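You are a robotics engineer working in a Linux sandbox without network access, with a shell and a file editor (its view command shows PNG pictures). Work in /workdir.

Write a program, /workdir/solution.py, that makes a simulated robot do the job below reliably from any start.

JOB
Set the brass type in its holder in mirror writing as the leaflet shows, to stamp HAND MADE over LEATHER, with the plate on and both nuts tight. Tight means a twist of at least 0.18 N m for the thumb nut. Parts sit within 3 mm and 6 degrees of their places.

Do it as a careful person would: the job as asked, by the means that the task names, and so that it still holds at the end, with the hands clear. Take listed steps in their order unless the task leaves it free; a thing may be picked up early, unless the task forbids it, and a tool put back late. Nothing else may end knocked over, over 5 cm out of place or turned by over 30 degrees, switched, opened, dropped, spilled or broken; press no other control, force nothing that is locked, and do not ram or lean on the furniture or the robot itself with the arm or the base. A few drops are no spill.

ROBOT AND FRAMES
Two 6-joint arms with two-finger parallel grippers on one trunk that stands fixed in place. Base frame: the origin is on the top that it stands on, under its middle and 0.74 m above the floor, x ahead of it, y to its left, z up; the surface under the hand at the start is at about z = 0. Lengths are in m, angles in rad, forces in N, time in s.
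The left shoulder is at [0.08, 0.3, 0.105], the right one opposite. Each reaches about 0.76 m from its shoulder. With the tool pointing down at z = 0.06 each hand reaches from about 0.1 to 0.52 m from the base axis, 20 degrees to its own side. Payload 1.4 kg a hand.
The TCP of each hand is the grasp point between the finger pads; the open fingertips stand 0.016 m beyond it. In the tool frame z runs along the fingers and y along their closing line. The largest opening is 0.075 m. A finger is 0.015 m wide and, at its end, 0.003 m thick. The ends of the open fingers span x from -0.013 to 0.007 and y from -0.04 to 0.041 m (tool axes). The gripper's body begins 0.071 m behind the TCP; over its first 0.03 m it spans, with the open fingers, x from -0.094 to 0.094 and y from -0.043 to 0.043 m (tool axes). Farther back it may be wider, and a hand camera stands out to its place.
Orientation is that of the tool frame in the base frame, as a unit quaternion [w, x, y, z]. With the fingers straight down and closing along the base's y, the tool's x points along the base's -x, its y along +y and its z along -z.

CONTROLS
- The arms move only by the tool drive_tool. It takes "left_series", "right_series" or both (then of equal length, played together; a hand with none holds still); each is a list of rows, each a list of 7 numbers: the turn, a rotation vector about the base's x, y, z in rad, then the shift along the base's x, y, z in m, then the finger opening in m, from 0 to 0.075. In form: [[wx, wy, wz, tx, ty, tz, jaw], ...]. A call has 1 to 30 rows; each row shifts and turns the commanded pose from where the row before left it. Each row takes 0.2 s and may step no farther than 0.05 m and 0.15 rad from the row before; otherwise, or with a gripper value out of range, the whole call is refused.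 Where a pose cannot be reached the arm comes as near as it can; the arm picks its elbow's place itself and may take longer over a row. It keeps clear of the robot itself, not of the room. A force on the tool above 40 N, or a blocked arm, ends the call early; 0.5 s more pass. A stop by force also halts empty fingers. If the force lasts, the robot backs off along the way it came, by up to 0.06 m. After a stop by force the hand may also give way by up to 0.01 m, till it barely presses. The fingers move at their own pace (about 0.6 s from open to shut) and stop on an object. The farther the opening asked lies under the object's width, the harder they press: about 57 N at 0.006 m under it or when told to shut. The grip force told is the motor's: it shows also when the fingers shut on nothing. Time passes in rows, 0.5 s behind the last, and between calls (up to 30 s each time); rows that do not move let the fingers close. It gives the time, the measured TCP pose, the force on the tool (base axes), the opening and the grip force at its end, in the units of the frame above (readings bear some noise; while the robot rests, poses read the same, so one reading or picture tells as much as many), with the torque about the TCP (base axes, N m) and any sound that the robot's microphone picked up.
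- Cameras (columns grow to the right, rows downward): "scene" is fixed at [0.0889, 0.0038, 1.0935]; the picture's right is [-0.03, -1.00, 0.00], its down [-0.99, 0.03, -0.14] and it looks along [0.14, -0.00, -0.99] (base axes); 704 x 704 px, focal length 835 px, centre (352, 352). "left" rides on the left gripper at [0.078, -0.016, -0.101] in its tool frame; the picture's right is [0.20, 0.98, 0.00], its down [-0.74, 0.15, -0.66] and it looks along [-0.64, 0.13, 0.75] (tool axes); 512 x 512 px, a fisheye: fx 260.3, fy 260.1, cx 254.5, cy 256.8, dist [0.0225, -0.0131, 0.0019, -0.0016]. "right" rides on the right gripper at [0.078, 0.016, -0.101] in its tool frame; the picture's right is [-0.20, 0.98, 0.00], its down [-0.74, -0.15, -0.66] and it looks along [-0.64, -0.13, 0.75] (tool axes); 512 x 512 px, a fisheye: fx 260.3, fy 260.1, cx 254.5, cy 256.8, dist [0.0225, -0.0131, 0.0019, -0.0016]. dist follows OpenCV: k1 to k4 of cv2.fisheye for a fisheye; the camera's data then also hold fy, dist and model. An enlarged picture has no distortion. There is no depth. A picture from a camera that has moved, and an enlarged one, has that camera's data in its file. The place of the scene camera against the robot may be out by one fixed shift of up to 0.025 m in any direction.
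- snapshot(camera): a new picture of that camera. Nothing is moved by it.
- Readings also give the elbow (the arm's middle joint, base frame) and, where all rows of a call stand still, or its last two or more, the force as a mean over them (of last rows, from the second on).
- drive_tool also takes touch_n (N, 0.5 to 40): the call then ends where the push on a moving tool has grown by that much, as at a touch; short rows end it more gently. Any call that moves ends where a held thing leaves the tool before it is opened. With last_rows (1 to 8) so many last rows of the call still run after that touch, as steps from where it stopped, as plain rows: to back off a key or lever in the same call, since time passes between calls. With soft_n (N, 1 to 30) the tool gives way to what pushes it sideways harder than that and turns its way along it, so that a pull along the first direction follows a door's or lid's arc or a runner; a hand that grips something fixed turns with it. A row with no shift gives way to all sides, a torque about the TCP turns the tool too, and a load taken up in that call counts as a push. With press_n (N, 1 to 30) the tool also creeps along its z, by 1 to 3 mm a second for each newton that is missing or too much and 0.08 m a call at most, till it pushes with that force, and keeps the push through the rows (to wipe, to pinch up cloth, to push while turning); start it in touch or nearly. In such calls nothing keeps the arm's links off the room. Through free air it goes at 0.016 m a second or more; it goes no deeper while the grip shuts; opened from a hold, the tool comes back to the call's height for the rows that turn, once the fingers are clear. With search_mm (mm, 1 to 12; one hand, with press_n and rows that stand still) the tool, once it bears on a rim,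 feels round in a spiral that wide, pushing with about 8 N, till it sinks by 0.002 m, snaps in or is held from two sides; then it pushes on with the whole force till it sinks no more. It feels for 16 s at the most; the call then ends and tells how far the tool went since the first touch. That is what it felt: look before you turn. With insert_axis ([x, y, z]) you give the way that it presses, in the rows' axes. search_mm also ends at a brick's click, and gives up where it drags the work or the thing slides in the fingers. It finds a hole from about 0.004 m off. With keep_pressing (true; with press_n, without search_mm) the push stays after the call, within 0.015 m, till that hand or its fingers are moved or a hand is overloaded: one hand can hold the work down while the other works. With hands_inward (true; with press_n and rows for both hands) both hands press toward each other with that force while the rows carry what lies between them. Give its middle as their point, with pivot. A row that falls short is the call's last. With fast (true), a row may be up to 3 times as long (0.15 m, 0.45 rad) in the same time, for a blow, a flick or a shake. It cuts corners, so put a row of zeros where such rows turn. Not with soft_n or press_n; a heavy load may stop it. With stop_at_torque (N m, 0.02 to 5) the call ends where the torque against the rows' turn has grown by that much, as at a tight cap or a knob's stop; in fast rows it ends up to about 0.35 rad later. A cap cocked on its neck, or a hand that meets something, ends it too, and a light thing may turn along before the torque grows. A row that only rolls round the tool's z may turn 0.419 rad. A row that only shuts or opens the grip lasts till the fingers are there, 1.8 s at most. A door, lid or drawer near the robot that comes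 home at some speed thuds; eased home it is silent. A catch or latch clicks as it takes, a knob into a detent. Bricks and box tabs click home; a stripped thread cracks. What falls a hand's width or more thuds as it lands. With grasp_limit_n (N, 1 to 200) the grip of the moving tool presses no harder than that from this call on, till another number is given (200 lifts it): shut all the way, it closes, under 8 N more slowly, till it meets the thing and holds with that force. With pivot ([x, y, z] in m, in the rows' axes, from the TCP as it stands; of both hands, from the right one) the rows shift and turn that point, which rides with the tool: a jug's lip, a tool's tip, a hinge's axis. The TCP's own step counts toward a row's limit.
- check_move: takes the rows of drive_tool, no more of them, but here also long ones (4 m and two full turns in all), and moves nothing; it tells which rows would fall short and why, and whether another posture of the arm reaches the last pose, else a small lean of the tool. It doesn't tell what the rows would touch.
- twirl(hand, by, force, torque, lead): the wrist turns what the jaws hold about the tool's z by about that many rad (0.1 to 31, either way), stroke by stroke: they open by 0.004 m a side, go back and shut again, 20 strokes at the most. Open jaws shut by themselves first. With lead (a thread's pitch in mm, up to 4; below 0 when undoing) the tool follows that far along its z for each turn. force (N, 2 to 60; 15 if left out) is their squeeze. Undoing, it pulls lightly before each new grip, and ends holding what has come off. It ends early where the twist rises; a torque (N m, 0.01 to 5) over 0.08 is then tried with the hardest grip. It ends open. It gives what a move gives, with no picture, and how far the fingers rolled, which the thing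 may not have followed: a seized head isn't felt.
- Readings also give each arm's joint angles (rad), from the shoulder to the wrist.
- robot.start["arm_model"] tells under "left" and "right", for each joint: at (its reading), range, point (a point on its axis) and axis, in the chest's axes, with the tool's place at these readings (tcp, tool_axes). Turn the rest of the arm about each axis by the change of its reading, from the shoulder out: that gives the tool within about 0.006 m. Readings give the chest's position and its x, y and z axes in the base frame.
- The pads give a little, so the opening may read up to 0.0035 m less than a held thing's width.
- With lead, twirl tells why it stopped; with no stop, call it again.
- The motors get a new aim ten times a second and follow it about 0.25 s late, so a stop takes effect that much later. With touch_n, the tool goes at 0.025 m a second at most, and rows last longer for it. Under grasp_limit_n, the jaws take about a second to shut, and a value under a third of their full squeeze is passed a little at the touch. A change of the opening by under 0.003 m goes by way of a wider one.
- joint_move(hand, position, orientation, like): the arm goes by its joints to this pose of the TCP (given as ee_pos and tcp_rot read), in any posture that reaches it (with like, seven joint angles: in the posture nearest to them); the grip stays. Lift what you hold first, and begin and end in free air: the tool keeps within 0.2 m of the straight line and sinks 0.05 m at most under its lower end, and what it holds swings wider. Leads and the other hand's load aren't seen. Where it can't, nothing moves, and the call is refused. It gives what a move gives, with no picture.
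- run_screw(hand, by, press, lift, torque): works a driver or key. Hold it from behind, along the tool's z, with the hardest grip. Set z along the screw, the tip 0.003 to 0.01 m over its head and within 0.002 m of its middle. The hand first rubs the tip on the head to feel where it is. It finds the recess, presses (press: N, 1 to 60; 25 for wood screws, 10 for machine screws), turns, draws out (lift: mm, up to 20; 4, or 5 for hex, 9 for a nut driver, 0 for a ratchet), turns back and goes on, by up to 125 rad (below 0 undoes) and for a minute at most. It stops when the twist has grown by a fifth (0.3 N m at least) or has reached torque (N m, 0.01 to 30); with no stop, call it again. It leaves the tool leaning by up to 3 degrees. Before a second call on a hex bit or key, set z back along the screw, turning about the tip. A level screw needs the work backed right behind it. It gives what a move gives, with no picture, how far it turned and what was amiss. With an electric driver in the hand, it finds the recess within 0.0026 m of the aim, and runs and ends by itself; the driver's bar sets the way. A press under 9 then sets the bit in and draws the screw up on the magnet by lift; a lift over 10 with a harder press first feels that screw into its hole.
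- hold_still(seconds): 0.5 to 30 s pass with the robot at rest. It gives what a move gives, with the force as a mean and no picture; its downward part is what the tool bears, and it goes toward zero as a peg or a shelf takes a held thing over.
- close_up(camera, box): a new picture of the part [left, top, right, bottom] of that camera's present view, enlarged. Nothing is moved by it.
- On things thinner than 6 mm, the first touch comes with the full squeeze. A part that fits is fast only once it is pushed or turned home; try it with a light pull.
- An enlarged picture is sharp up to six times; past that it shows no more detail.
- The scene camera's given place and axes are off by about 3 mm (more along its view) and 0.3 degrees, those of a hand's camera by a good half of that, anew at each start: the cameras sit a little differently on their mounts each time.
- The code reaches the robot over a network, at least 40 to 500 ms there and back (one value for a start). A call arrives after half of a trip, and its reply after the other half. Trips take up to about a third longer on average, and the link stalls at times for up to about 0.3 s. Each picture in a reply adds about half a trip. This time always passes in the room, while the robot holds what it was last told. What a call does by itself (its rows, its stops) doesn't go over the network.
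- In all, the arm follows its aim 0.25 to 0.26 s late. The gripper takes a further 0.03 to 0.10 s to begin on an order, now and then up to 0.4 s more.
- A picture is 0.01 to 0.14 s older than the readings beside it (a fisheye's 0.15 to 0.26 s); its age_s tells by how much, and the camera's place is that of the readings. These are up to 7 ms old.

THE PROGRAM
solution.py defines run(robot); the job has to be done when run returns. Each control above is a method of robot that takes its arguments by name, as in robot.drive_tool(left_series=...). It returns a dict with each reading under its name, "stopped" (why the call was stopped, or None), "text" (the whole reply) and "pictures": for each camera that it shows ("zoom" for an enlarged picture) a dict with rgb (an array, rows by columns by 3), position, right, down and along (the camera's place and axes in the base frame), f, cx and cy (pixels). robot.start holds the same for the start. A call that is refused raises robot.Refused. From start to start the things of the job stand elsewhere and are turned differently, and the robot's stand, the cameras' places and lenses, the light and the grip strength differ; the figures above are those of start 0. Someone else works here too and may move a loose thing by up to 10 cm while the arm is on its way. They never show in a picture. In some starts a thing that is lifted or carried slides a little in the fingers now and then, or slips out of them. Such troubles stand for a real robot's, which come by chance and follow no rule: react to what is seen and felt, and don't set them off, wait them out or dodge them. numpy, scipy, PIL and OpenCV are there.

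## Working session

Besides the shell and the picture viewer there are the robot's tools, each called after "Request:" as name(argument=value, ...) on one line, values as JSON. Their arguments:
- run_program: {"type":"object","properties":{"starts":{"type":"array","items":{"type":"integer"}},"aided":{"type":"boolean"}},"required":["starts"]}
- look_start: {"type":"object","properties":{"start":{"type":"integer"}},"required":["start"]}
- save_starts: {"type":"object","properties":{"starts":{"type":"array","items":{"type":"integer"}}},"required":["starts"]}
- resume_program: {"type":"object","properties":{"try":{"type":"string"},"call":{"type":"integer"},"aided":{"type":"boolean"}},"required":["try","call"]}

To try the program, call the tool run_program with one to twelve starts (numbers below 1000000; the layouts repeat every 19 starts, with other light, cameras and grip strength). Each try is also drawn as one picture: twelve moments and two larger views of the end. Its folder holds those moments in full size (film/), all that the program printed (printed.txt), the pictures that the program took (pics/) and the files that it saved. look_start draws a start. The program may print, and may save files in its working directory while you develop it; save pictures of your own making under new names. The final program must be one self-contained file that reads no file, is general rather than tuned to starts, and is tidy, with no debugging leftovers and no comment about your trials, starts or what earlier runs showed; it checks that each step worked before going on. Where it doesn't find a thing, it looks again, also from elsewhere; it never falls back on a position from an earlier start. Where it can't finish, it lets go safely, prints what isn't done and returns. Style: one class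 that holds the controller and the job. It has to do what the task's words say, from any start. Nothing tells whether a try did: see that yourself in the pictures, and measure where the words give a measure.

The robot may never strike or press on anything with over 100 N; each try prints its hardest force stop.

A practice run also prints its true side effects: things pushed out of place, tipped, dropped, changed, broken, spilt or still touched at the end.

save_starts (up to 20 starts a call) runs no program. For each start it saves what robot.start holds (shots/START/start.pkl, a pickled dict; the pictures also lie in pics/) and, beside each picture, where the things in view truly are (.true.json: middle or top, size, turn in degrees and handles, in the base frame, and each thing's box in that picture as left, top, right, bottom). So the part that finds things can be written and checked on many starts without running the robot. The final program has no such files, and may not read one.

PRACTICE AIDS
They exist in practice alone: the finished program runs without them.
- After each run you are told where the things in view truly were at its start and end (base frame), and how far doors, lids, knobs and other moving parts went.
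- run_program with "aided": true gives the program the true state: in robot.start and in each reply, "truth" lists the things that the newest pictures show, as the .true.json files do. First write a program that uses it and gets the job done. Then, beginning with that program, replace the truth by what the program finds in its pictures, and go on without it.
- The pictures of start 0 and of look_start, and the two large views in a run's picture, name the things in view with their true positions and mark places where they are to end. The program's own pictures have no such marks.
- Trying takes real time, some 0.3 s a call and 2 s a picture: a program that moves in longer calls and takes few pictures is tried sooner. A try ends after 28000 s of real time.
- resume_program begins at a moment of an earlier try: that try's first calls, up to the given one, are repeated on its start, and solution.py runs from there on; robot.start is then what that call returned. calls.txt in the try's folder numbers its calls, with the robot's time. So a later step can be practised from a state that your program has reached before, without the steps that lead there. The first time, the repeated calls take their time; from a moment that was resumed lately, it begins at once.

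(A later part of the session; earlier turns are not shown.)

```bash
cd /workdir && cat src/f_hand.py src/g_motion.py
```

```text
# ---------------------------------------------------------------- the hand and its grips

WIDE_OPEN, FINGERTIP = 0.075, 0.0158
PAD = np.array([0.0, 0.0, 0.0115])      # the middle of what the fingertips pinch, in the tool's frame
FRICTION = np.array([0.002, 0.003, 0.002, 0.003, 0.003, 0.003])     # how far each joint trails its command
HOVER = 0.045                           # from how high the hand comes down on a place
LOOKOUT = 0.033                         # at what height it stops on the way, to look
GAP = 0.011                             # how much wider than a part the fingers open
PITCHES = np.radians([-29, -24, -13, 0, 7, 14, 21, 29, 37, 44, 51])         # above zero the camera's side is lowered

# One finger, shut; the rest of the hand as balls (x, y, z, radius).
FINGER = np.array([(x, y, FINGERTIP - h) for h in (0, 0.005, 0.01, 0.016, 0.024, 0.033, 0.044, 0.056)
                   for x in np.linspace(-0.005 - 0.9 * h, 0.007, 3 + int(h / 0.008))
                   for y in (0, np.interp(h, (0, 0.028, 0.065), (0.0023, 0.007, 0.022)))])
FINGER_SOLID = hull(FINGER)
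PALM = np.array([(x, y, -0.066, 0.017) for x in np.linspace(-0.095, 0, 5) for y in (-0.032, 0, 0.032)]
                + [(0.08, y, -0.105, 0.03) for y in (-0.008, 0.008)] + [(0.04, 0, -0.1, 0.025)]
                + [(-0.044, 0, z, 0.04) for z in (-0.11, -0.14, -0.17)])
FLOOR = np.array([[0.0, 0.0, 1.0, 0.0]])
POLE = [cylinder(0.05, (0, 0.048)), cylinder(0.036, (0, 0.11)), box((-0.35, 0.022), (-0.025, 0.025), (0.1, 0.8))]
ARM_BASES = {side: [cylinder(0.05, (0, 0.145), (0.06, 0.3 * side))] for side in SIDE.values()}


def finger_solids(tool, opening):
    return [(FINGER_SOLID * [1, s, 1, 1]) @ inv(tool @ shift(y=s * opening / 2)) for s in (1, -1)]


def arm_balls(arm, q, opening):
    """The hand and forearm in the world, as middles and radii."""
    places, tool = joint_frames(arm.side, q + joint_error(q, arm.error))
    finger = FINGER + [0, opening / 2, 0]
    points = np.r_[apply(tool, np.r_[finger, finger * [1, -1, 1], PALM[:, :3]]), np.linspace(places[2], places[3], 6)]
    return apply(inv(arm.from_world), points), np.r_[np.zeros(2 * len(finger)), PALM[:, 3], [0.045] * 6]


def arm_solids(arm):
    """The links of an arm where it stands."""
    places, tool = joint_frames(arm.side, arm.q)
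    cube = box_corners(*[(-0.04, 0.04)] * 3)
    links = [hull(np.r_[a + cube, b + cube]) for a, b in zip(places[1:4], places[2:5])]
    return links + placed(tool, [box((-0.11, 0.11), (-0.06, 0.06), (-0.2, 0.02))])


def grips_on(kind, R):
    """The tool's poses, in the part's frame, for taking a part that rests with the turn R."""
    grips, up = [], R[2]
    lowest = (kind.corners @ up).min() + kind.floor_gap
    for axis, width, pinch, doubt in kind.holds:
        for y, pitch in itertools.product((axis, -axis), PITCHES) if abs(axis @ up) < 0.3 else ():
            z = -unit(up - y * (y @ up))
            tool = np.c_[np.cross(y, z), y, z] @ ry(-pitch)
            T = pose(tool, pinch - tool @ PAD)
            tip = apply(T, box_corners((-0.005, 0.007), (-width / 2, width / 2), (FINGERTIP,)))
            T[:3, 3] -= z * max(0, lowest - (tip @ up).min())
            grips.append(Record(pose=T, approach=T, width=width, opening=width + GAP,
                                cost=doubt + 0.5 * (pitch - kind.best_pitch) ** 2))
            grips[-1].plain = grips[-1]
    return grips


def cramped_grips(grips, up):
    """The grips made off the middle, higher or askew; the closing fingers then square the part up."""
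    found = []
    for grip, aside, higher, skew, lean in itertools.product(grips, (0, 0.004, -0.004), (0, 0.003),
                                                             (0, 0.3, -0.3), (0, 0.28, -0.28)):
        level = np.cross(grip.pose[:3, 1], up)
        T = shift(*aside * level + higher * up) @ grip.pose
        pad = shift(*apply(T, PAD))
        found.append(changed(grip, pose=T, approach=pad @ pose(turn(skew * up) @ turn(lean * level)) @ inv(pad) @ T,
                             opening=grip.opening + 0.008 * (abs(skew) + abs(lean)),
                             cost=grip.cost + 60 * (abs(aside) + higher) + abs(skew) + 1.5 * abs(lean)))
    return found


def settings_down(kind, stage, grip):
    """The part's poses for letting go at a stage: level, or tipped so far that the hand need not lean too much."""
    tool = stage.pose[:3, :3] @ grip[:3, :3]
    if abs(tool[2, 1]) > 0.25:
        return []
    pitch = math.atan2(-tool[2, 0], -tool[2, 2])
    most = 0.1 if stage.rest else abs(grip[:2, 1]) @ kind.tips
    tips = {pitch - min(max(pitch, low), high) for low, high in np.radians([(-20, 40), (-27, 44), (-33, 47)])}
    return [resting(kind.corners, turn(tool[:, 1] * tip) @ stage.pose[:3, :3], stage.pose[:3, 3], stage.floor)
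            for tip in tips if abs(tip) < most]


def kind_of(name, shape, corners, fit, rests, spans, holds, level_axes=(), tumble=0, **more):
    """A kind of part. Each hold is a closing line, the width along it, the point to pinch and a cost."""
    low, high = corners.min(0), corners.max(0)
    kind = Record(name=name, shape=shape, corners=corners, fit=fit, rests=rests, box=box(*zip(low, high)),
                  turns=[headings(R, span, 10) for R, span in zip(rests, spans)],
                  tumbles=[R for axis in level_axes for a in np.radians(np.arange(0, tumble, 12))
                           for R in headings(rx(a) @ axis, 180, 10)],
                  cloud=box_corners(*[np.linspace(a, b, 2 + int((b - a) / 0.014)) for a, b in zip(low, high)]),
                  holds=[(np.array(axis, float), width, np.array(pinch), cost) for axis, width, pinch, cost in holds],
                  **more)
    kind.grips = [grips_on(kind, R) for R in rests]
    return kind


# Heights over a part's seat: at entry it first meets the holder, at inside it is surely in, at release it is let go.
# Tipped about its x or y by up to tips, it falls on to its base. The hand seats it at one of the pitches between leans.
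PIECE_KIND = kind_of("piece", PIECES[None], PIECE_CORNERS, fit_piece, PIECE_RESTS, (180, 360, 360, 180),
                     [((0, 1, 0), 0.0159, (0, 0, 0.0065), 0), ((1, 0, 0), 0.0159, (0, 0, 0.0055), 0.1),
                      ((0, 0, 1), 0.0253, (0, 0, 0), 0.3)],
                     level_axes=(np.eye(3), rz(np.pi / 2), ry(np.pi / 2)), tumble=360, least_score=0.55,
                     floor_gap=0.0025, best_pitch=0.2, tips=(0.5, 0.39), leans=(-0.3, 0.56),
                     entry=POCKET_DEPTH, inside=0.0045, release=0.003)
NUT_KIND = kind_of("nut", NUT, NUT_CORNERS, fit_nut, NUT_RESTS, (10, 180),
                   [((*xy, 0), 2 * NUT_RADIUS, (0, 0, 0), 0) for xy in ring(1, 12)[:6]]
                   + [((0, 0, 1), 2 * NUT_HALF, (0, 0, 0), 0.3)],
                   level_axes=(np.eye(3),), tumble=180, least_score=0.62,
                   floor_gap=0.003, best_pitch=0.0, tips=(0.7, 0.7), leans=(-0.08, 0.08),
                   entry=0.009, inside=0.0072, release=0.003)
PLATE_KIND = kind_of("plate", PLATE, box_corners((-0.138, 0.138), (-0.0292, 0.0292), (-PLATE_THICKNESS, 0)),
                     fit_plate, [np.eye(3)], (180,),
                     [((0, 1, 0), 2 * PLATE_HALF[1], (x, 0, -0.002), 8 * abs(x)) for x in (0, -0.03, 0.03)],
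                     least_score=0.55, floor_gap=-0.002, best_pitch=0.05, tips=(0.05, 0.05), leans=(-0.45, 0.56),
                     entry=0.0175, inside=0.0095, release=0.004)


def shape_of(part):
    return PIECES[part.letter] if part.kind is PIECE_KIND else part.kind.shape


# A piece is eased into its pocket by one corner. Each step: how far toward that corner along x and y,
# how high over the seat, and what share of the full lean.
EASING = [(-0.001, -0.0015, 0.012, 0.5), (-0.002, -0.003, 0.012, 1), (-0.002, -0.003, 0.009, 1), (-0.002, -0.003, 0.006, 1),
          (0.0, -0.001, 0.006, 1), (0.0015, 0.001, 0.006, 1), (0.003, 0.003, 0.006, 1), (0.005, 0.005, 0.006, 1),
          (0.005, 0.005, 0.006, 1), (0.004, 0.004, 0.005, 0.67), (0.0033, 0.0033, 0.004, 0.33), (0.0025, 0.0025, 0.0025, 0),
          (0, 0, 0.001, 0)]


def eased(seat, corner, x, y, z, lean):
    """A piece's pose on the holder at one step of EASING toward the corner (the signs of x and y)."""
    foot = shift(*seat[:3, 3]) @ shift(z=PIECE_BOTTOM)
    R = rx(-0.14 * lean * corner[1]) @ ry(0.12 * lean * corner[0])
    return foot @ pose(R, (x * corner[0], y * corner[1], z)) @ inv(foot) @ seat


# The seats on the holder.
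PLATE_SEAT = shift(z=PLATE_THICKNESS)
NUT_SEATS = {stud: shift(*stud, PLATE_SEAT[2, 3] + NUT_HALF) for stud in STUDS}
PIECE_SEATS = {pocket: shift(*pocket, -POCKET_DEPTH - PIECE_BOTTOM) for pocket in POCKETS}
NUT_GRIP = pose(DOWN, PAD + 0.0015 * UP)        # the tool over a nut's seat while it turns the nut
NUT_OPENING = 2 * NUT_RADIUS + 0.014
FIRM, ENOUGH = 0.42, 0.29       # the twist to tighten to, and the one that will do if the work turns along first
HALF_TURN = pose(rz(np.pi))
SAME_HALF_TURNED = ("H", "N", "*")
PATIENCE = 24       # so many steps in a row may bring the job no further


class Trouble(Exception):
    """A step has not worked; the table has to be looked over again."""


class TypeSetter:
    """Sets the type, puts the plate on and tightens the nuts.

    The world is the scene camera's frame. Each arm is calibrated against it with its own camera,
    and every grip and insertion is aimed from a fresh picture of that camera.
    """

    def __init__(self, robot):
        self.robot = robot
        self.arms = [Record(name=name, side=side, error=np.zeros(len(ERROR_SPREAD)), from_world=np.eye(4),
                            lead=np.zeros(6), jaw=WIDE_OPEN, held=None, parked=False, calibrated=False,
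                            lens=view_of(robot.start["pictures"][name])) for name, side in SIDE.items()]
        self.take_readings(robot.start)
        for arm in self.arms:
            arm.aim, arm.mount = arm.q, inv(true_tool(arm, arm.q)) @ arm.lens.read
        self.slab = self.leaflet = self.holder = self.plate = None
        self.scene_shift = np.eye(4)
        self.parts = []             # the loose pieces and nuts
        self.doubted = []           # the places where a part was lost, or was not found from close by
        self.filled = set()         # the pockets that hold their piece
        self.plate_on = False
        self.nuts_on = {}           # for each stud with a nut, whether that is tight
        self.unrest = 0.0           # grows while the job comes no further, so that plans vary
        self.last_trouble = None
        self.random = np.random.default_rng(0)

    # ------------------------------------------------------------ moving

    def take_readings(self, reply):
        for arm in self.arms:
            R = Rotation.from_quat(np.roll(reply[arm.name + "_tcp_rot"], -1)).as_matrix()
            arm.q = joint_angles(arm.side, pose(R, reply[arm.name + "_ee_pos"]))
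            arm.width, arm.torque = reply[arm.name + "_grip_width"], np.array(reply[arm.name + "_torque"])
        return reply

    def rows_for(self, arm, path, rest=1):
        """The rows that take the arm from its aim through the path, leading each joint by its friction."""
        poses = [joint_frames(arm.side, arm.aim + arm.lead)[1]]
        for q in path:
            arm.lead, arm.aim = np.clip(arm.lead + 1.5 * (q - arm.aim), -FRICTION, FRICTION), q
            poses.append(joint_frames(arm.side, q + arm.lead)[1])
        poses += poses[-1:] * rest
        return [np.r_[turn_of(B[:3, :3] @ A[:3, :3].T), B[:3, 3] - A[:3, 3], arm.jaw].tolist()
                for A, B in zip(poses, poses[1:])]

    def follow(self, arm, path, rest=1, **options):
        """Drives along a path of joint readings; tells whether it came to the end without a stop."""
        rows, arm.parked = self.rows_for(arm, path, rest), False
        for first in range(0, len(rows), 30):
            reply = self.take_readings(self.robot.drive_tool(**{arm.name + "_series": rows[first:first + 30]}, **options))
            if arm.held and arm.jaw == 0 and arm.width < arm.held.width - 0.007:
                note("slip", said(reply), true_tool(arm, arm.q)[:3, 3].round(3))
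                self.forget(arm.held.part, true_tool(arm, arm.q)[:3, 3])
                arm.held, arm.aim = None, arm.q
                raise Trouble("a part slipped out of the fingers")
            if reply["stopped"]:
                note("stopped", reply["stopped"], reply[arm.name + "_contact_force"])
                arm.aim = arm.q
                return False
        return True

    def move(self, arm, T, step=0.012, **options):
        """Takes the tool straight to the pose T."""
        start = true_tool(arm, arm.aim)
        way = twist_of(inv(start) @ T)
        n = math.ceil(max(np.linalg.norm(way[:3]) / step, np.linalg.norm(way[3:]) / 0.1, 1))
        first, last = readings_for(arm, start) - arm.aim, readings_for(arm, T)
        path = [readings_for(arm, start @ twist(way * k / n)) - first * (1 - k / n) for k in range(1, n)]
        return self.follow(arm, [*path, last], **options)

    @staticmethod
    def descent(arm, T, height):
        """The joint readings on a way down to that height over T that ends with each joint moving one set way.

        So the joints' friction leaves the same offset each time, and a measured miss can be aimed off.
        """
        heights = np.linspace(HOVER - 0.008, height, 2 + int((HOVER - 0.008 - height) / 0.011))
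        top, *path = [readings_for(arm, shift(z=z) @ T) for z in (HOVER, *heights)]
        way = np.where(top - path[0] > -0.002, 1, -1)
        return [path[0] + way * np.maximum(abs(top - path[0]), 0.014), *path]

    def hover(self, arm, T, opening=None):
        """Brings the hand over the pose T, to where it can look."""
        top, *path = self.descent(arm, T, LOOKOUT)
        self.travel(arm, top, opening, path)
        arm.aim = arm.q

    def come_down(self, arm, T, height=0.0):
        """Draws straight up from close by and comes down anew, to that height over the pose T."""
        path, here = self.descent(arm, T, height), true_tool(arm, arm.aim)
        rise = max(0.0, T[2, 3] + LOOKOUT - here[2, 3])
        up = [readings_for(arm, shift(z=z) @ here) for z in np.linspace(0, rise, 1 + int(rise / 0.01))[1:]]
        if not self.follow(arm, up + self.joint_path(arm, [[arm.aim, *up][-1], path[0]]) + path[1:]):
            raise Trouble("the hand was stopped on its way down")

    def home_in(self, arm, T):
        """Makes up for what the hand lacks of the pose T, if that is much; gives the twist that is still lacking."""
        for _ in range(2):
            if apart(true_tool(arm, arm.q), T) > 0.0028:
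                note("home in", (twist_of(inv(T) @ true_tool(arm, arm.q)) * MMDEG).round(1))
                arm.aim = arm.q
                self.move(arm, T, step=0.003)
        return twist_of(inv(true_tool(arm, arm.q)) @ T)

    def lift(self, arm, height, step=0.012):
        if not self.move(arm, shift(z=height) @ true_tool(arm, arm.aim), step):
            raise Trouble("the hand was stopped as it rose")

    def grip(self, arm, opening, force=200):
        arm.jaw = opening
        self.follow(arm, [], rest=2, grasp_limit_n=force)

    @staticmethod
    def joint_path(arm, corners):
        """Joint readings from corner to corner, in steps that a row can take."""
        path = []
        for a, b in zip(corners, corners[1:]):
            poses = [joint_frames(arm.side, q)[1] for q in np.linspace(a, b, 7)]
            steps = np.array([twist_of(inv(A) @ B) for A, B in zip(poses, poses[1:])]).reshape(-1, 2, 3)
            n = math.ceil(6 * (np.linalg.norm(steps, axis=2) / (0.033, 0.125)).max())
            path += list(np.linspace(a, b, n + 1)[1:])
        return path

    @staticmethod
    def raised(arm, q, rise, pull):
        """The joint readings with the tool higher and drawn in toward the arm's base."""
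        inward = min(pull, max(0.0, math.hypot(*joint_frames(arm.side, q)[1][:2, 3] - (0.06, 0.3 * arm.side)) - 0.25))
        T = shift(-inward * math.cos(q[0]), -inward * math.sin(q[0]), rise) @ joint_frames(arm.side, q)[1]
        return np.clip(joint_angles(arm.side, T), np.maximum(LOWEST + 0.1, [-9, -9, -0.9, -9, -9, -9]), HIGHEST - 0.1)

    def travel(self, arm, goal, opening=None, onward=()):
        """Goes to the joint readings goal by the way that keeps best clear of everything, and on through more."""
        room, start = self.obstacles(arm), arm.q
        arm.aim, arm.jaw = start, arm.jaw if opening is None else opening
        width = arm.width if arm.held else max(arm.jaw, arm.width)
        ways = []
        for rise, pull in ((0, 0), (0.035, 0), (0.07, 0.04), (0.12, 0.1)):
            over = [self.raised(arm, q, rise, pull) for q in (start, goal)] if rise else []
            path = self.joint_path(arm, [start, *over, goal]) or [goal]
            free = np.array([self.clearance(arm, q, width, room, arm.held) for q in
                             np.r_[path, (np.r_[[start], path][:-1] + path) / 2]])
            ways.append((100 * (np.maximum(0.022 - free, 0) ** 2).sum() + 0.2 * rise, free.min(), path))
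        _, least, path = min(ways, key=lambda way: way[0])
        note("travel", arm.name, len(path), "least %.3f" % least)
        if least < min(0.0, self.clearance(arm, start, width, room, arm.held)) - 0.002:
            raise Trouble("there is no free way for the hand")
        if not self.follow(arm, [*path, *onward]) or apart(true_tool(arm, arm.q), true_tool(arm, arm.aim)) > 0.02:
            raise Trouble("the hand did not get where it was sent")

    @staticmethod
    def parking(arm):
        heading = 1.8 * arm.side
        place = (0.06 + 0.37 * math.cos(heading), 0.3 * arm.side + 0.37 * math.sin(heading), 0.12)
        return joint_angles(arm.side, pose(rz(heading) @ ry(-0.3) @ DOWN, place))

    def swing_aside(self):
        """Takes both arms from where they start out to the sides."""
        paths = [self.joint_path(arm, [arm.q, self.parking(arm)]) for arm in self.arms]
        count = max(map(len, paths))
        self.take_readings(self.robot.drive_tool(**{arm.name + "_series": self.rows_for(arm, path, count - len(path))
                                                    for arm, path in zip(self.arms, paths)}))
        for arm in self.arms:
            arm.parked = True

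    def park(self, but=None):
        """Takes the arms, but for that one, out to the sides."""
        for arm in self.arms:
            if arm is not but and not arm.parked:
                self.travel(arm, self.parking(arm))
                arm.parked = True

    # ------------------------------------------------------------ what is in the way

    def mounted(self, plate=True):
        """The solids of what has been put on the holder, in its frame."""
        solids = [s for pocket in self.filled for s in placed(PIECE_SEATS[pocket], PIECES[None].solids)]
        solids += placed(PLATE_SEAT, [PLATE_KIND.box]) * (plate and self.plate_on)
        return solids + [s for stud in self.nuts_on for s in placed(NUT_SEATS[stud], [cylinder(NUT_RADIUS, (-0.005, 0.01))])]

    def stands(self):
        """The solids of the arms' bases and of the pole between them."""
        bases = [s for arm in self.arms for s in placed(inv(arm.from_world), ARM_BASES[arm.side])]
        return bases + placed(shift(*np.mean([arm.error[BASE_ERROR][:2] for arm in self.arms], axis=0)), POLE)

    def solids(self, without=None):
        """All that stands on the table, apart from the arms and that part."""
        loose = [part for part in self.parts + [self.plate] * (not self.plate_on) if part and part is not without]
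        solids = self.stands() + placed(self.slab, SLAB.solids) + placed(self.leaflet, LEAFLET.solids)
        solids += placed(self.holder, HOLDER.solids + self.mounted()) if self.holder is not None else []
        return solids + [s for part in loose for s in placed(part.pose, [part.kind.box])]

    def obstacles(self, arm=None, without=None):
        without = arm.held.part if arm and arm.held else without
        return stacked([FLOOR] + self.solids(without) + placed(self.slab, BARS))

    @staticmethod
    def clearance(arm, q, opening, room, held=None):
        """How far the arm, and what it holds, is from the nearest obstacle."""
        points, radii = arm_balls(arm, q, opening)
        least = (gaps(room, points) - radii).min()
        if held:
            least = min(least, gaps(room, apply(true_tool(arm, q) @ held.pose, held.part.kind.cloud)).min())
        return float(least)
```

```bash
cd /workdir && cat src/h_look.py
```

```text
    # ------------------------------------------------------------ looking

    def picture(self, name, lens, points=None, rim=0):
        """A camera's whole view, or the part of it round the points, short of its rim, enlarged."""
        if points is None:
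            return view_of(self.robot.snapshot(camera=name)["pictures"][name])
        uv = pixels(lens, points).clip(rim, lens.size - rim)
        half = max(np.ptp(uv, axis=0).max() / 2, lens.size[0] / 12 + 1)
        middle = ((uv.max(0) + uv.min(0)) / 2).clip(rim + half, lens.size - rim - half)
        corners = [int(b) for b in (*(middle - half), *(middle + half))]
        return view_of(self.robot.close_up(camera=name, box=corners)["pictures"]["zoom"])

    def look(self, arm, points=None):
        """A picture from the hand, with the fingers as all that blocks it."""
        view = self.picture(arm.name, changed(arm.lens, pose=true_camera(arm, arm.q)), points, rim=70)
        arm.q = joint_angles(arm.side, view.read @ inv(arm.mount))
        view.pose, view.tool = true_camera(arm, arm.q), true_tool(arm, arm.q)
        view.blockers = finger_solids(view.tool, arm.held.width if arm.held else arm.width)
        return view

    def among(self, view, middle, half, without=None):
        """The view with whatever stands between the camera and the place round middle as blockers."""
        probes = middle + box_corners(*[np.linspace(-half, half, 5)] * 3)
        solids = placed(np.eye(4), self.solids(without), -0.0005)
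        near = [s for s in solids if hidden(placed(np.eye(4), [s], half / 4), probes, view.pose[:3, 3]).any()]
        decoys = outlines_of([part for part in self.parts if part is not without], 0.002) + placed(self.leaflet, LEAFLET.solids)
        decoys += placed(self.holder, self.mounted(plate=False), 0.002) + placed(np.eye(4), view.blockers, 0.002)
        return changed(view, blockers=view.blockers + placed(np.eye(4), near, -0.001), decoys=decoys)

    def dressed_holder(self):
        """The holder's edges, with those of what has been put on it."""
        lines = [apply(PIECE_SEATS[pocket], loop(o, PIECE_FACE)) for pocket in self.filled for o in OUTLINES[POCKETS[pocket]]]
        lines += [apply(PLATE_SEAT, loop(o, z)) for o in PLATE_OUTLINES for z in (0, -PLATE_THICKNESS) if self.plate_on]
        solids = [s for pocket in self.filled for s in placed(PIECE_SEATS[pocket], PIECES[None].solids, 0.0012)]
        solids += placed(PLATE_SEAT, PLATE.solids) * self.plate_on
        solids += [s for stud in self.nuts_on for s in placed(NUT_SEATS[stud], [NUT_KIND.box], 0.002)]
        return with_edges(HOLDER, lines, 0.003, solids)

    def orient_holder(self, sightings):
        """Turns the empty holder's pose round if the gap shows in the other row."""
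        votes = sum(way * refine([view], MIDDLE_POCKET, T @ half, spread(1e-4, 0.01), 0).share
                    for view, T in sightings for way, half in ((1, np.eye(4)), (-1, HALF_TURN)))
        note("holder votes %.2f of %d" % (votes, len(sightings)))
        if votes < 0 and not self.filled:
            self.holder = self.holder @ HALF_TURN

    def scene_views(self):
        """The scene camera's whole view and enlarged tiles of the table; the first time, finds the fixed things."""
        whole = self.picture("scene", None)
        whole.pose = self.scene_shift @ whole.read
        first = self.leaflet is None
        if first:
            fit = find_slab(whole)
            if fit.share < 0.5:
                raise Trouble("the slab is not found")
            self.slab = fit.pose
        tiles, half = [], np.array([0.15, 0.12])
        for middle in box_corners((-0.19, 0.09), np.linspace(-0.44, 0.44, 5), (0,))[:, :2] + self.slab[:2, 3]:
            corners = box_corners(*zip(middle - half - 0.015, middle + half + 0.015), (0, 0.03))
            if in_view(whole, pixels(whole, box_corners(*np.linspace(middle - half, middle + half, 5).T, (0,)))).any():
                tiles.append(changed(self.picture("scene", whole, corners), low=middle - half, high=middle + half))
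        if first:
            slab = refine(tiles, SLAB, self.slab, spread(0.01, (0.2, 0.2, 2)), 0.002).pose
            self.scene_shift = shift(z=SLAB_TOP - slab[2, 3]) @ self.scene_shift
            self.slab = levelled(pose(slab[:3, :3], (*slab[:2, 3], SLAB_TOP)))
        for view in [whole, *tiles]:
            view.pose = self.scene_shift @ view.read
        if first:
            fit = find_leaflet(whole, self.slab)
            if fit.share < 0.5:
                raise Trouble("the leaflet is not found")
            self.leaflet = fit.pose
        for view in [whole, *tiles]:
            view.blockers = placed(self.leaflet, LEAFLET.solids, 0.002) + placed(self.slab, SLAB.solids, -0.002) \
                + self.stands()[:-1] + [s for arm in self.arms for s in arm_solids(arm)]
        return whole, tiles

    def find_holder(self, whole, tiles):
        """Looks for the holder in a whole view and its enlarged tiles; tells whether it is there."""
        shape, fits = self.dressed_holder(), []
        for fit in find_long_part(whole, tiles, shape, self.slab, 360 if self.filled else 180):
            T = bedded(whole, self.slab, fit.pose)
            fits.append(changed(refine(fit.views, shape, T, spread((0.01, 0.01, 0.003), (0.7, 0.7, 2)), 0.0015),
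                                views=fit.views))
        fit = best_of(fits)
        note("holder", [round(f.share, 2) for f in fits])
        if fit.share < 0.5:
            return False
        before, self.holder = self.holder, bedded(whole, self.slab, fit.pose)
        if before is not None and apart(before, self.holder) < 0.01 and before[:3, 0] @ self.holder[:3, 0] < -0.99:
            self.holder = self.holder @ HALF_TURN
        elif before is None or apart(before, self.holder) >= 0.01:
            self.orient_holder([(view, fit.pose) for view in fit.views])
        return True

    def overviews(self):
        """Each half of the slab as a hand's camera shows it from high up."""
        for arm in self.arms:
            for q in self.viewpoints(arm, apply(self.slab, (-0.12 * arm.side, 0, 0.08)), 0.06)[:1]:
                self.park(but=arm)
                self.travel(arm, q, WIDE_OPEN)
                yield self.look(arm)

    def survey(self):
        """Looks the whole table over: with the scene camera, and with the hands' for what that does not show."""
        self.park()
        whole, tiles = self.scene_views()
        if not self.plate_on:
            self.plate = find_plate(whole, tiles, self.slab)
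        on_top = [self.plate] if self.plate and not self.plate_on and not self.plate.on_bars else []
        masked = [changed(view, blockers=view.blockers + outlines_of(on_top, 0.001)) for view in [whole, *tiles]]
        if not self.find_holder(masked[0], masked[1:]) and not any(self.find_holder(view, [view]) for view in self.overviews()):
            raise Trouble("the holder is not found")
        for view in tiles:
            view.blockers += placed(self.holder, HOLDER.solids[:1] + self.mounted(), 0.001)
            view.blockers += outlines_of([self.plate] if self.plate and not self.plate_on else [], 0.001)
        found = [part for part in small_parts(tiles, self.slab)
                 if all(np.linalg.norm((part.pose[:3, 3] - place)[:2]) > 0.008 for place in self.doubted)]
        before, self.parts = self.parts, found
        for part in before:
            if part.seen_close and self.lacking(part.kind) > 0 and all(apart(part.pose, p.pose) > 0.016 for p in found):
                self.parts.append(part)
        note("survey", [k.name for k in self.missing()], [(p.letter or p.kind.name, p.pose[:3, 3].round(3).tolist()) for p in self.parts])
        for arm in self.arms:
            if not arm.calibrated:
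                self.calibrate(arm)
        for view in self.overviews() if self.plate is None else ():
            if plate := find_plate(view, [view], self.slab):
                self.plate = plate
                break
        self.sweep(tiles)
        stock = [*SPARES, *(letter for pocket, letter in POCKETS.items() if pocket not in self.filled)]
        letters = [part.letter for part in self.parts]
        for part in self.parts:
            if not part.seen_close and letters.count(part.letter) > stock.count(part.letter):
                part.letter = None

    def lacking(self, kind):
        """How many parts of this kind are not accounted for."""
        loose = len(POCKETS) + len(SPARES) - len(self.filled) if kind is PIECE_KIND else len(STUDS) - len(self.nuts_on)
        return loose - sum(part.kind is kind for part in self.parts)

    def missing(self):
        return [kind for kind in (PIECE_KIND, NUT_KIND) if self.lacking(kind) > 0]

    def forget(self, part, near=None):
        """Strikes a part off the loose ones; if it is lost, it is looked for near that place first."""
        self.parts = [other for other in self.parts if other is not part]
        self.doubted += [] if near is None else [near]

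    def viewpoints(self, arm, point, margin):
        """Joint readings at which the hand's camera looks down on the point, the steepest first."""
        room, found = self.obstacles(arm), []
        for lean, heading, roll in itertools.product((0.15, 0.45, 0.75), *[np.arange(8) * np.pi / 4] * 2):
            R = rz(heading) @ ry(lean) @ DOWN @ rz(roll)
            q = readings_for(arm, pose(R, point + R @ (0.035, 0, -0.14)))
            if leeway(q) > 0.15 and self.clearance(arm, q, WIDE_OPEN, room) > margin:
                eye = true_camera(arm, q)[:3, 3]
                if (steep := unit(eye - point)[2]) > 0.6 and not hidden(self.solids(), point[None] + 0.02 * UP, eye)[0]:
                    found.append((steep, q))
        return [q for _, q in sorted(found, key=lambda f: -f[0])]

    def nearest_viewpoints(self, point):
        """The arm that is best placed to look at the point, and its viewpoints."""
        for arm in sorted(self.arms, key=lambda arm: 0.12 * arm.parked - arm.side * point[1]):
            if options := self.viewpoints(arm, point, 0.025):
                return arm, options
        return None, []

    def calibrate(self, arm):
        """Finds how far the arm truly is from its readings, from views of the holder and the plate."""
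        tilt = 0.1 if self.holder[2, 2] > 0.9999 else 0.5
        marks = [Record(shape=self.dressed_holder(), pose=self.holder, cov=spread((0.001, 0.001, 0.0005), (tilt, tilt, 0.2)))]
        if self.plate and self.plate.on_bars and not self.plate_on:
            marks.append(Record(shape=PLATE, pose=self.plate.pose, cov=spread((0.0015, 0.0015, 0.0007), 0.25)))
        places = [apply(mark.pose, (x, 0, 0)) for mark in marks for x in (0, -0.08, 0.08)]
        options = [q for place in places for q in self.viewpoints(arm, place, 0.045)]
        views, sightings, agree = [], [], []

        def sighted(view, *doubt):
            found = []
            for k, mark in enumerate(marks):
                view.pose = true_camera(arm, view.q)
                fit = find_near(view, mark.shape, mark.pose, *doubt)
                note("cal", arm.name, k, "share %.2f" % fit.share, getattr(fit, "count", 0), (twist_of(inv(mark.pose) @ fit.pose) * MMDEG).round(1) if fit.share else "")
                if fit.share > 0.65 and fit.count > 150:
                    found.append((view.q, k, changed(fit, pose=inv(view.pose) @ fit.pose, view=view)))
            return found

        self.park(but=arm)
        while options and len(views) < 12 and len({id(q) for (q, _, _), good in zip(sightings, agree) if good}) < 6:
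            self.travel(arm, max(options, key=lambda q: min(np.linalg.norm((q - view.q) * (2, 2, 2, 1, 1, 0.7))
                                                            for view in views)) if views else options[0], WIDE_OPEN)
            views.append(changed(self.look(arm), q=arm.q))
            views[-1].blockers += placed(self.leaflet, LEAFLET.solids) + self.stands()[:-1]
            shot("cal", views[-1], [])
            sightings += sighted(views[-1], *((0.018, 3.5, 200) if sum(agree) < 6 else (0.008, 2, 80)))
            agree = solve_arm(arm, marks, sightings)
        sightings = [sighting for view in views for sighting in sighted(view, 0.003, 0.7, 10)]
        agree = solve_arm(arm, marks, sightings)
        note("calibrated", np.array(agree, int), (arm.error * 1000).round(0))
        if len({id(q) for (q, _, _), good in zip(sightings, agree) if good}) < 4:
            arm.error, arm.from_world = np.zeros_like(arm.error), np.eye(4)
            raise Trouble(f"the {arm.name} arm is not calibrated")
        self.orient_holder([(fit.view, fit.view.pose @ fit.pose) for _, k, fit in sightings if k == 0])
        arm.calibrated = True

    def sweep(self, views):
        """Looks with the hands' cameras till nothing is missing: where a part was lost, and where these views show nothing."""
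        cells = apply(self.slab, box_corners(np.arange(-0.5, 0.51, 0.025), np.arange(-0.3, 0.23, 0.025), (0,)))
        cells[:, 2] = floor_under(self.slab, cells) + 0.008
        cells = cells[(distance(self.stands() + placed(self.leaflet, LEAFLET.solids), cells) > 0.005) & (cells[:, 0] > 0.0)]
        under = distance(self.solids(), cells) < 0.003
        cells[under, 2] = 0.04

        def shown(view):
            inside = ((cells[:, :2] > view.low) & (cells[:, :2] < view.high)).all(1)
            return inside & np.all([in_sight(view, cells + d) for d in box_corners(*[(-0.01, 0.01)] * 2, (0.004,))], axis=0)

        likely = np.where(np.any([shown(view) for view in views], axis=0) | under, 0.01, 1.0)
        likely *= np.exp(-np.maximum(beyond(self.slab, SLAB_HALF, cells) - 0.05, 0) / 0.03)
        for place in self.doubted[-2:]:
            likely += 5 * np.exp(-np.linalg.norm((cells - place)[:, :2], axis=1) / 0.04)
        near = np.linalg.norm(cells[:, None, :2] - cells[:, :2], axis=2)
        for _ in range(24):
            if not self.missing():
                break
            current = next((arm.side for arm in self.arms if not arm.parked), 0)
            k = np.argmax((near < 0.06) @ likely * np.where(cells[:, 1] * current < -0.08, 0.4, 1))
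            arm, options = self.nearest_viewpoints(cells[k])
            if options:
                self.park(but=arm)
                self.travel(arm, options[int(min(self.unrest, 0.6) * self.random.random() * len(options))], WIDE_OPEN)
                view = self.look(arm, cells[k] + at_height(ring(0.095), 0.01))
                view = changed(self.among(view, cells[k], 0.1), low=cells[k, :2] - 0.09, high=cells[k, :2] + 0.09)
                self.add_parts(view)
                likely[shown(view)] *= 0.03
            likely[near[k] < 0.04] *= 0.1

    def add_parts(self, view):
        """Adds the missing parts that a hand's view shows."""
        found = [part for part in small_parts([view], self.slab) if all(apart(part.pose, p.pose) > 0.016 for p in self.parts)]
        self.parts += found
        strays = [part for kind in self.missing() if (part := stray_part(view, kind, found))]
        self.parts += strays
        for part in found + strays:
            part.seen_close = True
        note("sweep", ((view.low + view.high) / 2).round(3), [(p.letter or p.kind.name, p.askew, p.pose[:3, 3].round(3).tolist()) for p in found + strays])
        shot("sweep", view, [(p.kind.shape, p.pose) for p in found + strays])

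    def relocate(self, arm, part):
        """Finds a loose part anew from close by."""
        kind, before, middle = part.kind, part.pose, part.pose[:3, 3]
        if kind is PLATE_KIND:
            fit = find_near(view := self.look(arm), PLATE, before, 0.006, 1.5 if part.on_bars else 4, 40 if part.on_bars else 160)
            fit.score, fit.letter = fit.share, None
        else:
            view = self.among(self.look(arm, middle + box_corners(*[(-0.024, 0.024)] * 3)), middle, 0.03, part)
            fit = part_at(view, kind, middle, floors_at(view, self.slab, middle, 0.014), 0.016, FROM_HAND)
            tipped = part_askew(view, kind, middle, 0.012) if part.askew or fit.score < 0.65 else fit
            part.askew = tipped.score > fit.score + 0.08
            fit = tipped if part.askew else fit
        note("relocate", part.letter, getattr(fit, "letter", 0), "score %.2f" % fit.score, (twist_of(inv(before) @ fit.pose) * MMDEG).round(1) if fit.score > 0 else "", "ASKEW" * part.askew)
        shot("rel", view, [(PIECES[fit.letter] if kind is PIECE_KIND else kind.shape, fit.pose)] if fit.score > 0 else [])
        if fit.score < kind.least_score:
            self.forget(part, middle)
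            raise Trouble(f"a {kind.name} is not where it was")
        part.pose, part.seen_close = fit.pose, True
        if part.letter and not fit.letter and angle(before[:3, 2], fit.pose[:3, 2]) < 0.5:
            part.pose = fit.pose @ (HALF_TURN if before[:3, 1] @ fit.pose[:3, 1] < 0 else np.eye(4))
        else:
            part.letter = fit.letter
        if kind is not PLATE_KIND and not part.askew:
            lowest = apply(part.pose, kind.corners)[:, 2].min()
            above = lowest - min((0.0, SLAB_TOP), key=lambda floor: abs(lowest - floor))
            part.pose = pose(part.pose[:3, :3], along_ray(view, part.pose[:3, 3], part.pose[2, 3] - above))
            note("above %.1f" % (above * 1000), "moved", ((part.pose - before)[:3, 3] * 1000).round(1))

    def fit_held(self, arm, view):
        """Measures how the part sits in the fingers, unless it still shows where it was measured."""
        held, kind = arm.held, arm.held.part.kind
        shape, upright, pad = shape_of(held.part), pose(DOWN), shift(*DOWN @ PAD)
        near, T = in_frame(view, upright @ inv(view.tool)), upright @ held.pose
        if held.share:
            fit = refine([near], shape, T, spread(0.00008, 0.2), 0)
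            note("same %.2f of %.2f" % (fit.share, held.share), (twist_of(inv(T) @ fit.pose) * MMDEG).round(2))
            if fit.share > held.share - 0.13:
                return
        cell, doubt = max(0.0004, pixel_size(near, T[:3, 3])), sighted_spread(near, T, 0.003, 0.0002, 0.3)
        fit = best_of(refine([near], shape, B, doubt, 0.0008, T) for _, B in [(0, T), *search(near, shape, [T], 0.004, cell, 1)])
        note("held near %.2f" % fit.share)
        if fit.share < 0.82:
            poses = [shift(z=dz) @ pad @ pose(ry(a)) @ inv(pad) @ T for dz in (0, -0.003, 0.003, -0.007)
                     for a in np.radians(np.arange(-45, 46, 3 if kind is PLATE_KIND else 5))]
            slid = best_of(refine([near], shape, B, upright_spread(B, (0.003, 0.002, 0.003), (1, 4, 1)), 0.0012)
                           for _, B in search(near, shape, poses, 0.012, cell, 8))
            fit = slid if slid.share > fit.share + 0.06 else fit
        note("held share %.2f n %d" % (fit.share, fit.count), (twist_of(inv(held.pose) @ inv(upright) @ fit.pose) * MMDEG).round(2), "y %.2f" % (1000 * fit.pose[1, 3]))
        if fit.share < 0.5:
            shot("heldbad", view, [(shape, view.tool @ held.pose)])
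            raise Trouble(f"the {kind.name} is not seen in the fingers")
        held.pose, held.share = inv(upright) @ fit.pose, fit.share

    def inspect(self, arm):
        """Looks at the part that has been picked up, and reads its letter where the face shows."""
        held, part = arm.held, arm.held.part
        T = true_tool(arm, arm.q) @ held.pose
        view = self.look(arm, None if part.kind is PLATE_KIND else T[:3, 3] + box_corners(*[(-0.02, 0.02)] * 3))
        self.fit_held(arm, view)
        T = view.tool @ held.pose
        shot("held", view, [(shape_of(part), T)])
        if part.kind is PIECE_KIND and T[:3, 2] @ unit(view.pose[:3, 3] - T[:3, 3]) > 0.35:
            likeness, letter, turned = read_letter(view, T)[0]
            note("held letter", part.letter, letter, "%.2f" % likeness)
            if likeness > 0.75 and abs(turned[:3, 0] @ T[:3, 0]) > 0.9:
                part.letter, held.pose = letter, inv(view.tool) @ turned

    def fit_holder(self, view):
        fit = find_near(view, self.dressed_holder(), self.holder, 0.003, 0.7, 8)
        note("holder share %.2f" % fit.share, getattr(fit, "count", 0), (twist_of(inv(self.holder) @ fit.pose) * MMDEG).round(2) if fit.share else "")
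        if fit.share < 0.5:
            shot("holderbad", view, [(self.dressed_holder(), self.holder)])
            raise Trouble("the holder is not where it was")
        self.holder = fit.pose

    def sight(self, arm, seat):
        """Measures the held part and the holder in one picture; gives the part's pose over its seat."""
        held, part = arm.held, arm.held.part
        middle = (true_tool(arm, arm.q) @ held.pose)[:3, 3]
        points = np.r_[middle + box_corners(*[(-0.016, 0.016)] * 3),
                       apply(self.holder, seat[:3, 3] * (1, 1, 0) + at_height(ring(0.042), 0))]
        view = self.look(arm, None if part.kind is PLATE_KIND else points)
        self.fit_held(arm, view if part.kind is PLATE_KIND else self.among(view, middle, 0.02, part))
        T = view.tool @ held.pose
        self.fit_holder(changed(view, blockers=view.blockers + placed(T, part.kind.shape.solids, 0.0007)))
        shot("sight", view, [(shape_of(part), T), (self.dressed_holder(), self.holder)])
        return inv(self.holder @ seat) @ view.tool @ held.fix @ held.pose

    def check_pockets(self, arm, pockets):
        """Makes sure with the hand's camera that each of these pockets has the right piece home in it."""
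        view = self.look(arm, apply(self.holder, at_height(ring(0.05, centre=np.mean(pockets, axis=0)), 0.005)))
        self.fit_holder(view)
        for pocket in pockets:
            T, letter = self.holder @ PIECE_SEATS[pocket], POCKETS[pocket]
            others = [s for other in self.filled - {pocket} for s in placed(PIECE_SEATS[other], PIECES[None].solids)]
            among = changed(view, blockers=view.blockers + placed(self.holder, others + HOLDER.solids))
            fit = refine([among], PIECES[letter], T, spread((0.002, 0.002, 0.0001), 1), 0.001)
            off, guesses = twist_of(inv(T) @ fit.pose), read_letter(view, fit.pose)
            likeness = max(value for value, same, B in guesses if same == letter and B[:3, 0] @ T[:3, 0] > 0.9)
            note("seated", letter, "share %.2f" % fit.share, (off * MMDEG).round(2), "%.2f" % likeness, guesses[0][1], "%.2f" % guesses[0][0])
            if fit.share < 0.55 or abs(off[:3]).max() > 0.0018 or np.linalg.norm(off[3:]) > 0.08 \
                    or guesses[0][0] > max(0.75, likeness + 0.1):
                shot("seatedbad", view, [(PIECES[letter], fit.pose)])
                self.filled.remove(pocket)
                self.doubted.append(T[:3, 3])
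        shot("seated", view, [(self.dressed_holder(), self.holder)])
        if not self.filled >= set(pockets):
            raise Trouble("a piece is not home in its pocket")

    def check_plate(self, arm):
        """Makes sure with the hand's camera that the plate lies flat on the holder."""
        view = self.look(arm)
        self.fit_holder(changed(view, blockers=view.blockers + placed(self.holder @ PLATE_SEAT, PLATE.solids, 0.001)))
        view.blockers += placed(self.holder, self.mounted() + HOLDER.solids)
        fit = find_near(view, PLATE, self.holder @ PLATE_SEAT, 0.002, 0.7, 10)
        corners = apply(inv(self.holder @ PLATE_SEAT) @ fit.pose, PLATE_KIND.corners) if fit.share > 0.5 else np.inf
        note("plate share %.2f" % fit.share, fit.share and (twist_of(inv(self.holder @ PLATE_SEAT) @ fit.pose) * MMDEG).round(2))
        shot("plate", view, [(PLATE, fit.pose)] if fit.share else [])
        if abs(corners - PLATE_KIND.corners).max() > 0.003:
            raise Trouble("the plate is not flat on the holder")
        self.plate_on = True

    def nut_height(self, arm, stud):
        """How high the nut on this stud stands over the plate."""
        view = self.look(arm, apply(self.holder, at_height(ring(0.06, centre=stud), 0.005)))
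        self.fit_holder(view)
        seat = self.holder @ NUT_SEATS[stud]
        fit = best_of(refine([view], NUT, seat @ shift(z=z), spread((0.0007, 0.0007, 0.002), 1), 0.001)
                      for z in np.arange(0, 0.009, 0.0015))
        note("nut share %.2f" % fit.share, (twist_of(inv(seat) @ fit.pose) * MMDEG).round(2))
        shot("nut", view, [(NUT, fit.pose), (self.dressed_holder(), self.holder)])
        if fit.share < 0.5:
            del self.nuts_on[stud]
            self.doubted.append(seat[:3, 3])
            raise Trouble("a nut is not on its stud")
        return (inv(seat) @ fit.pose)[2, 3]
```

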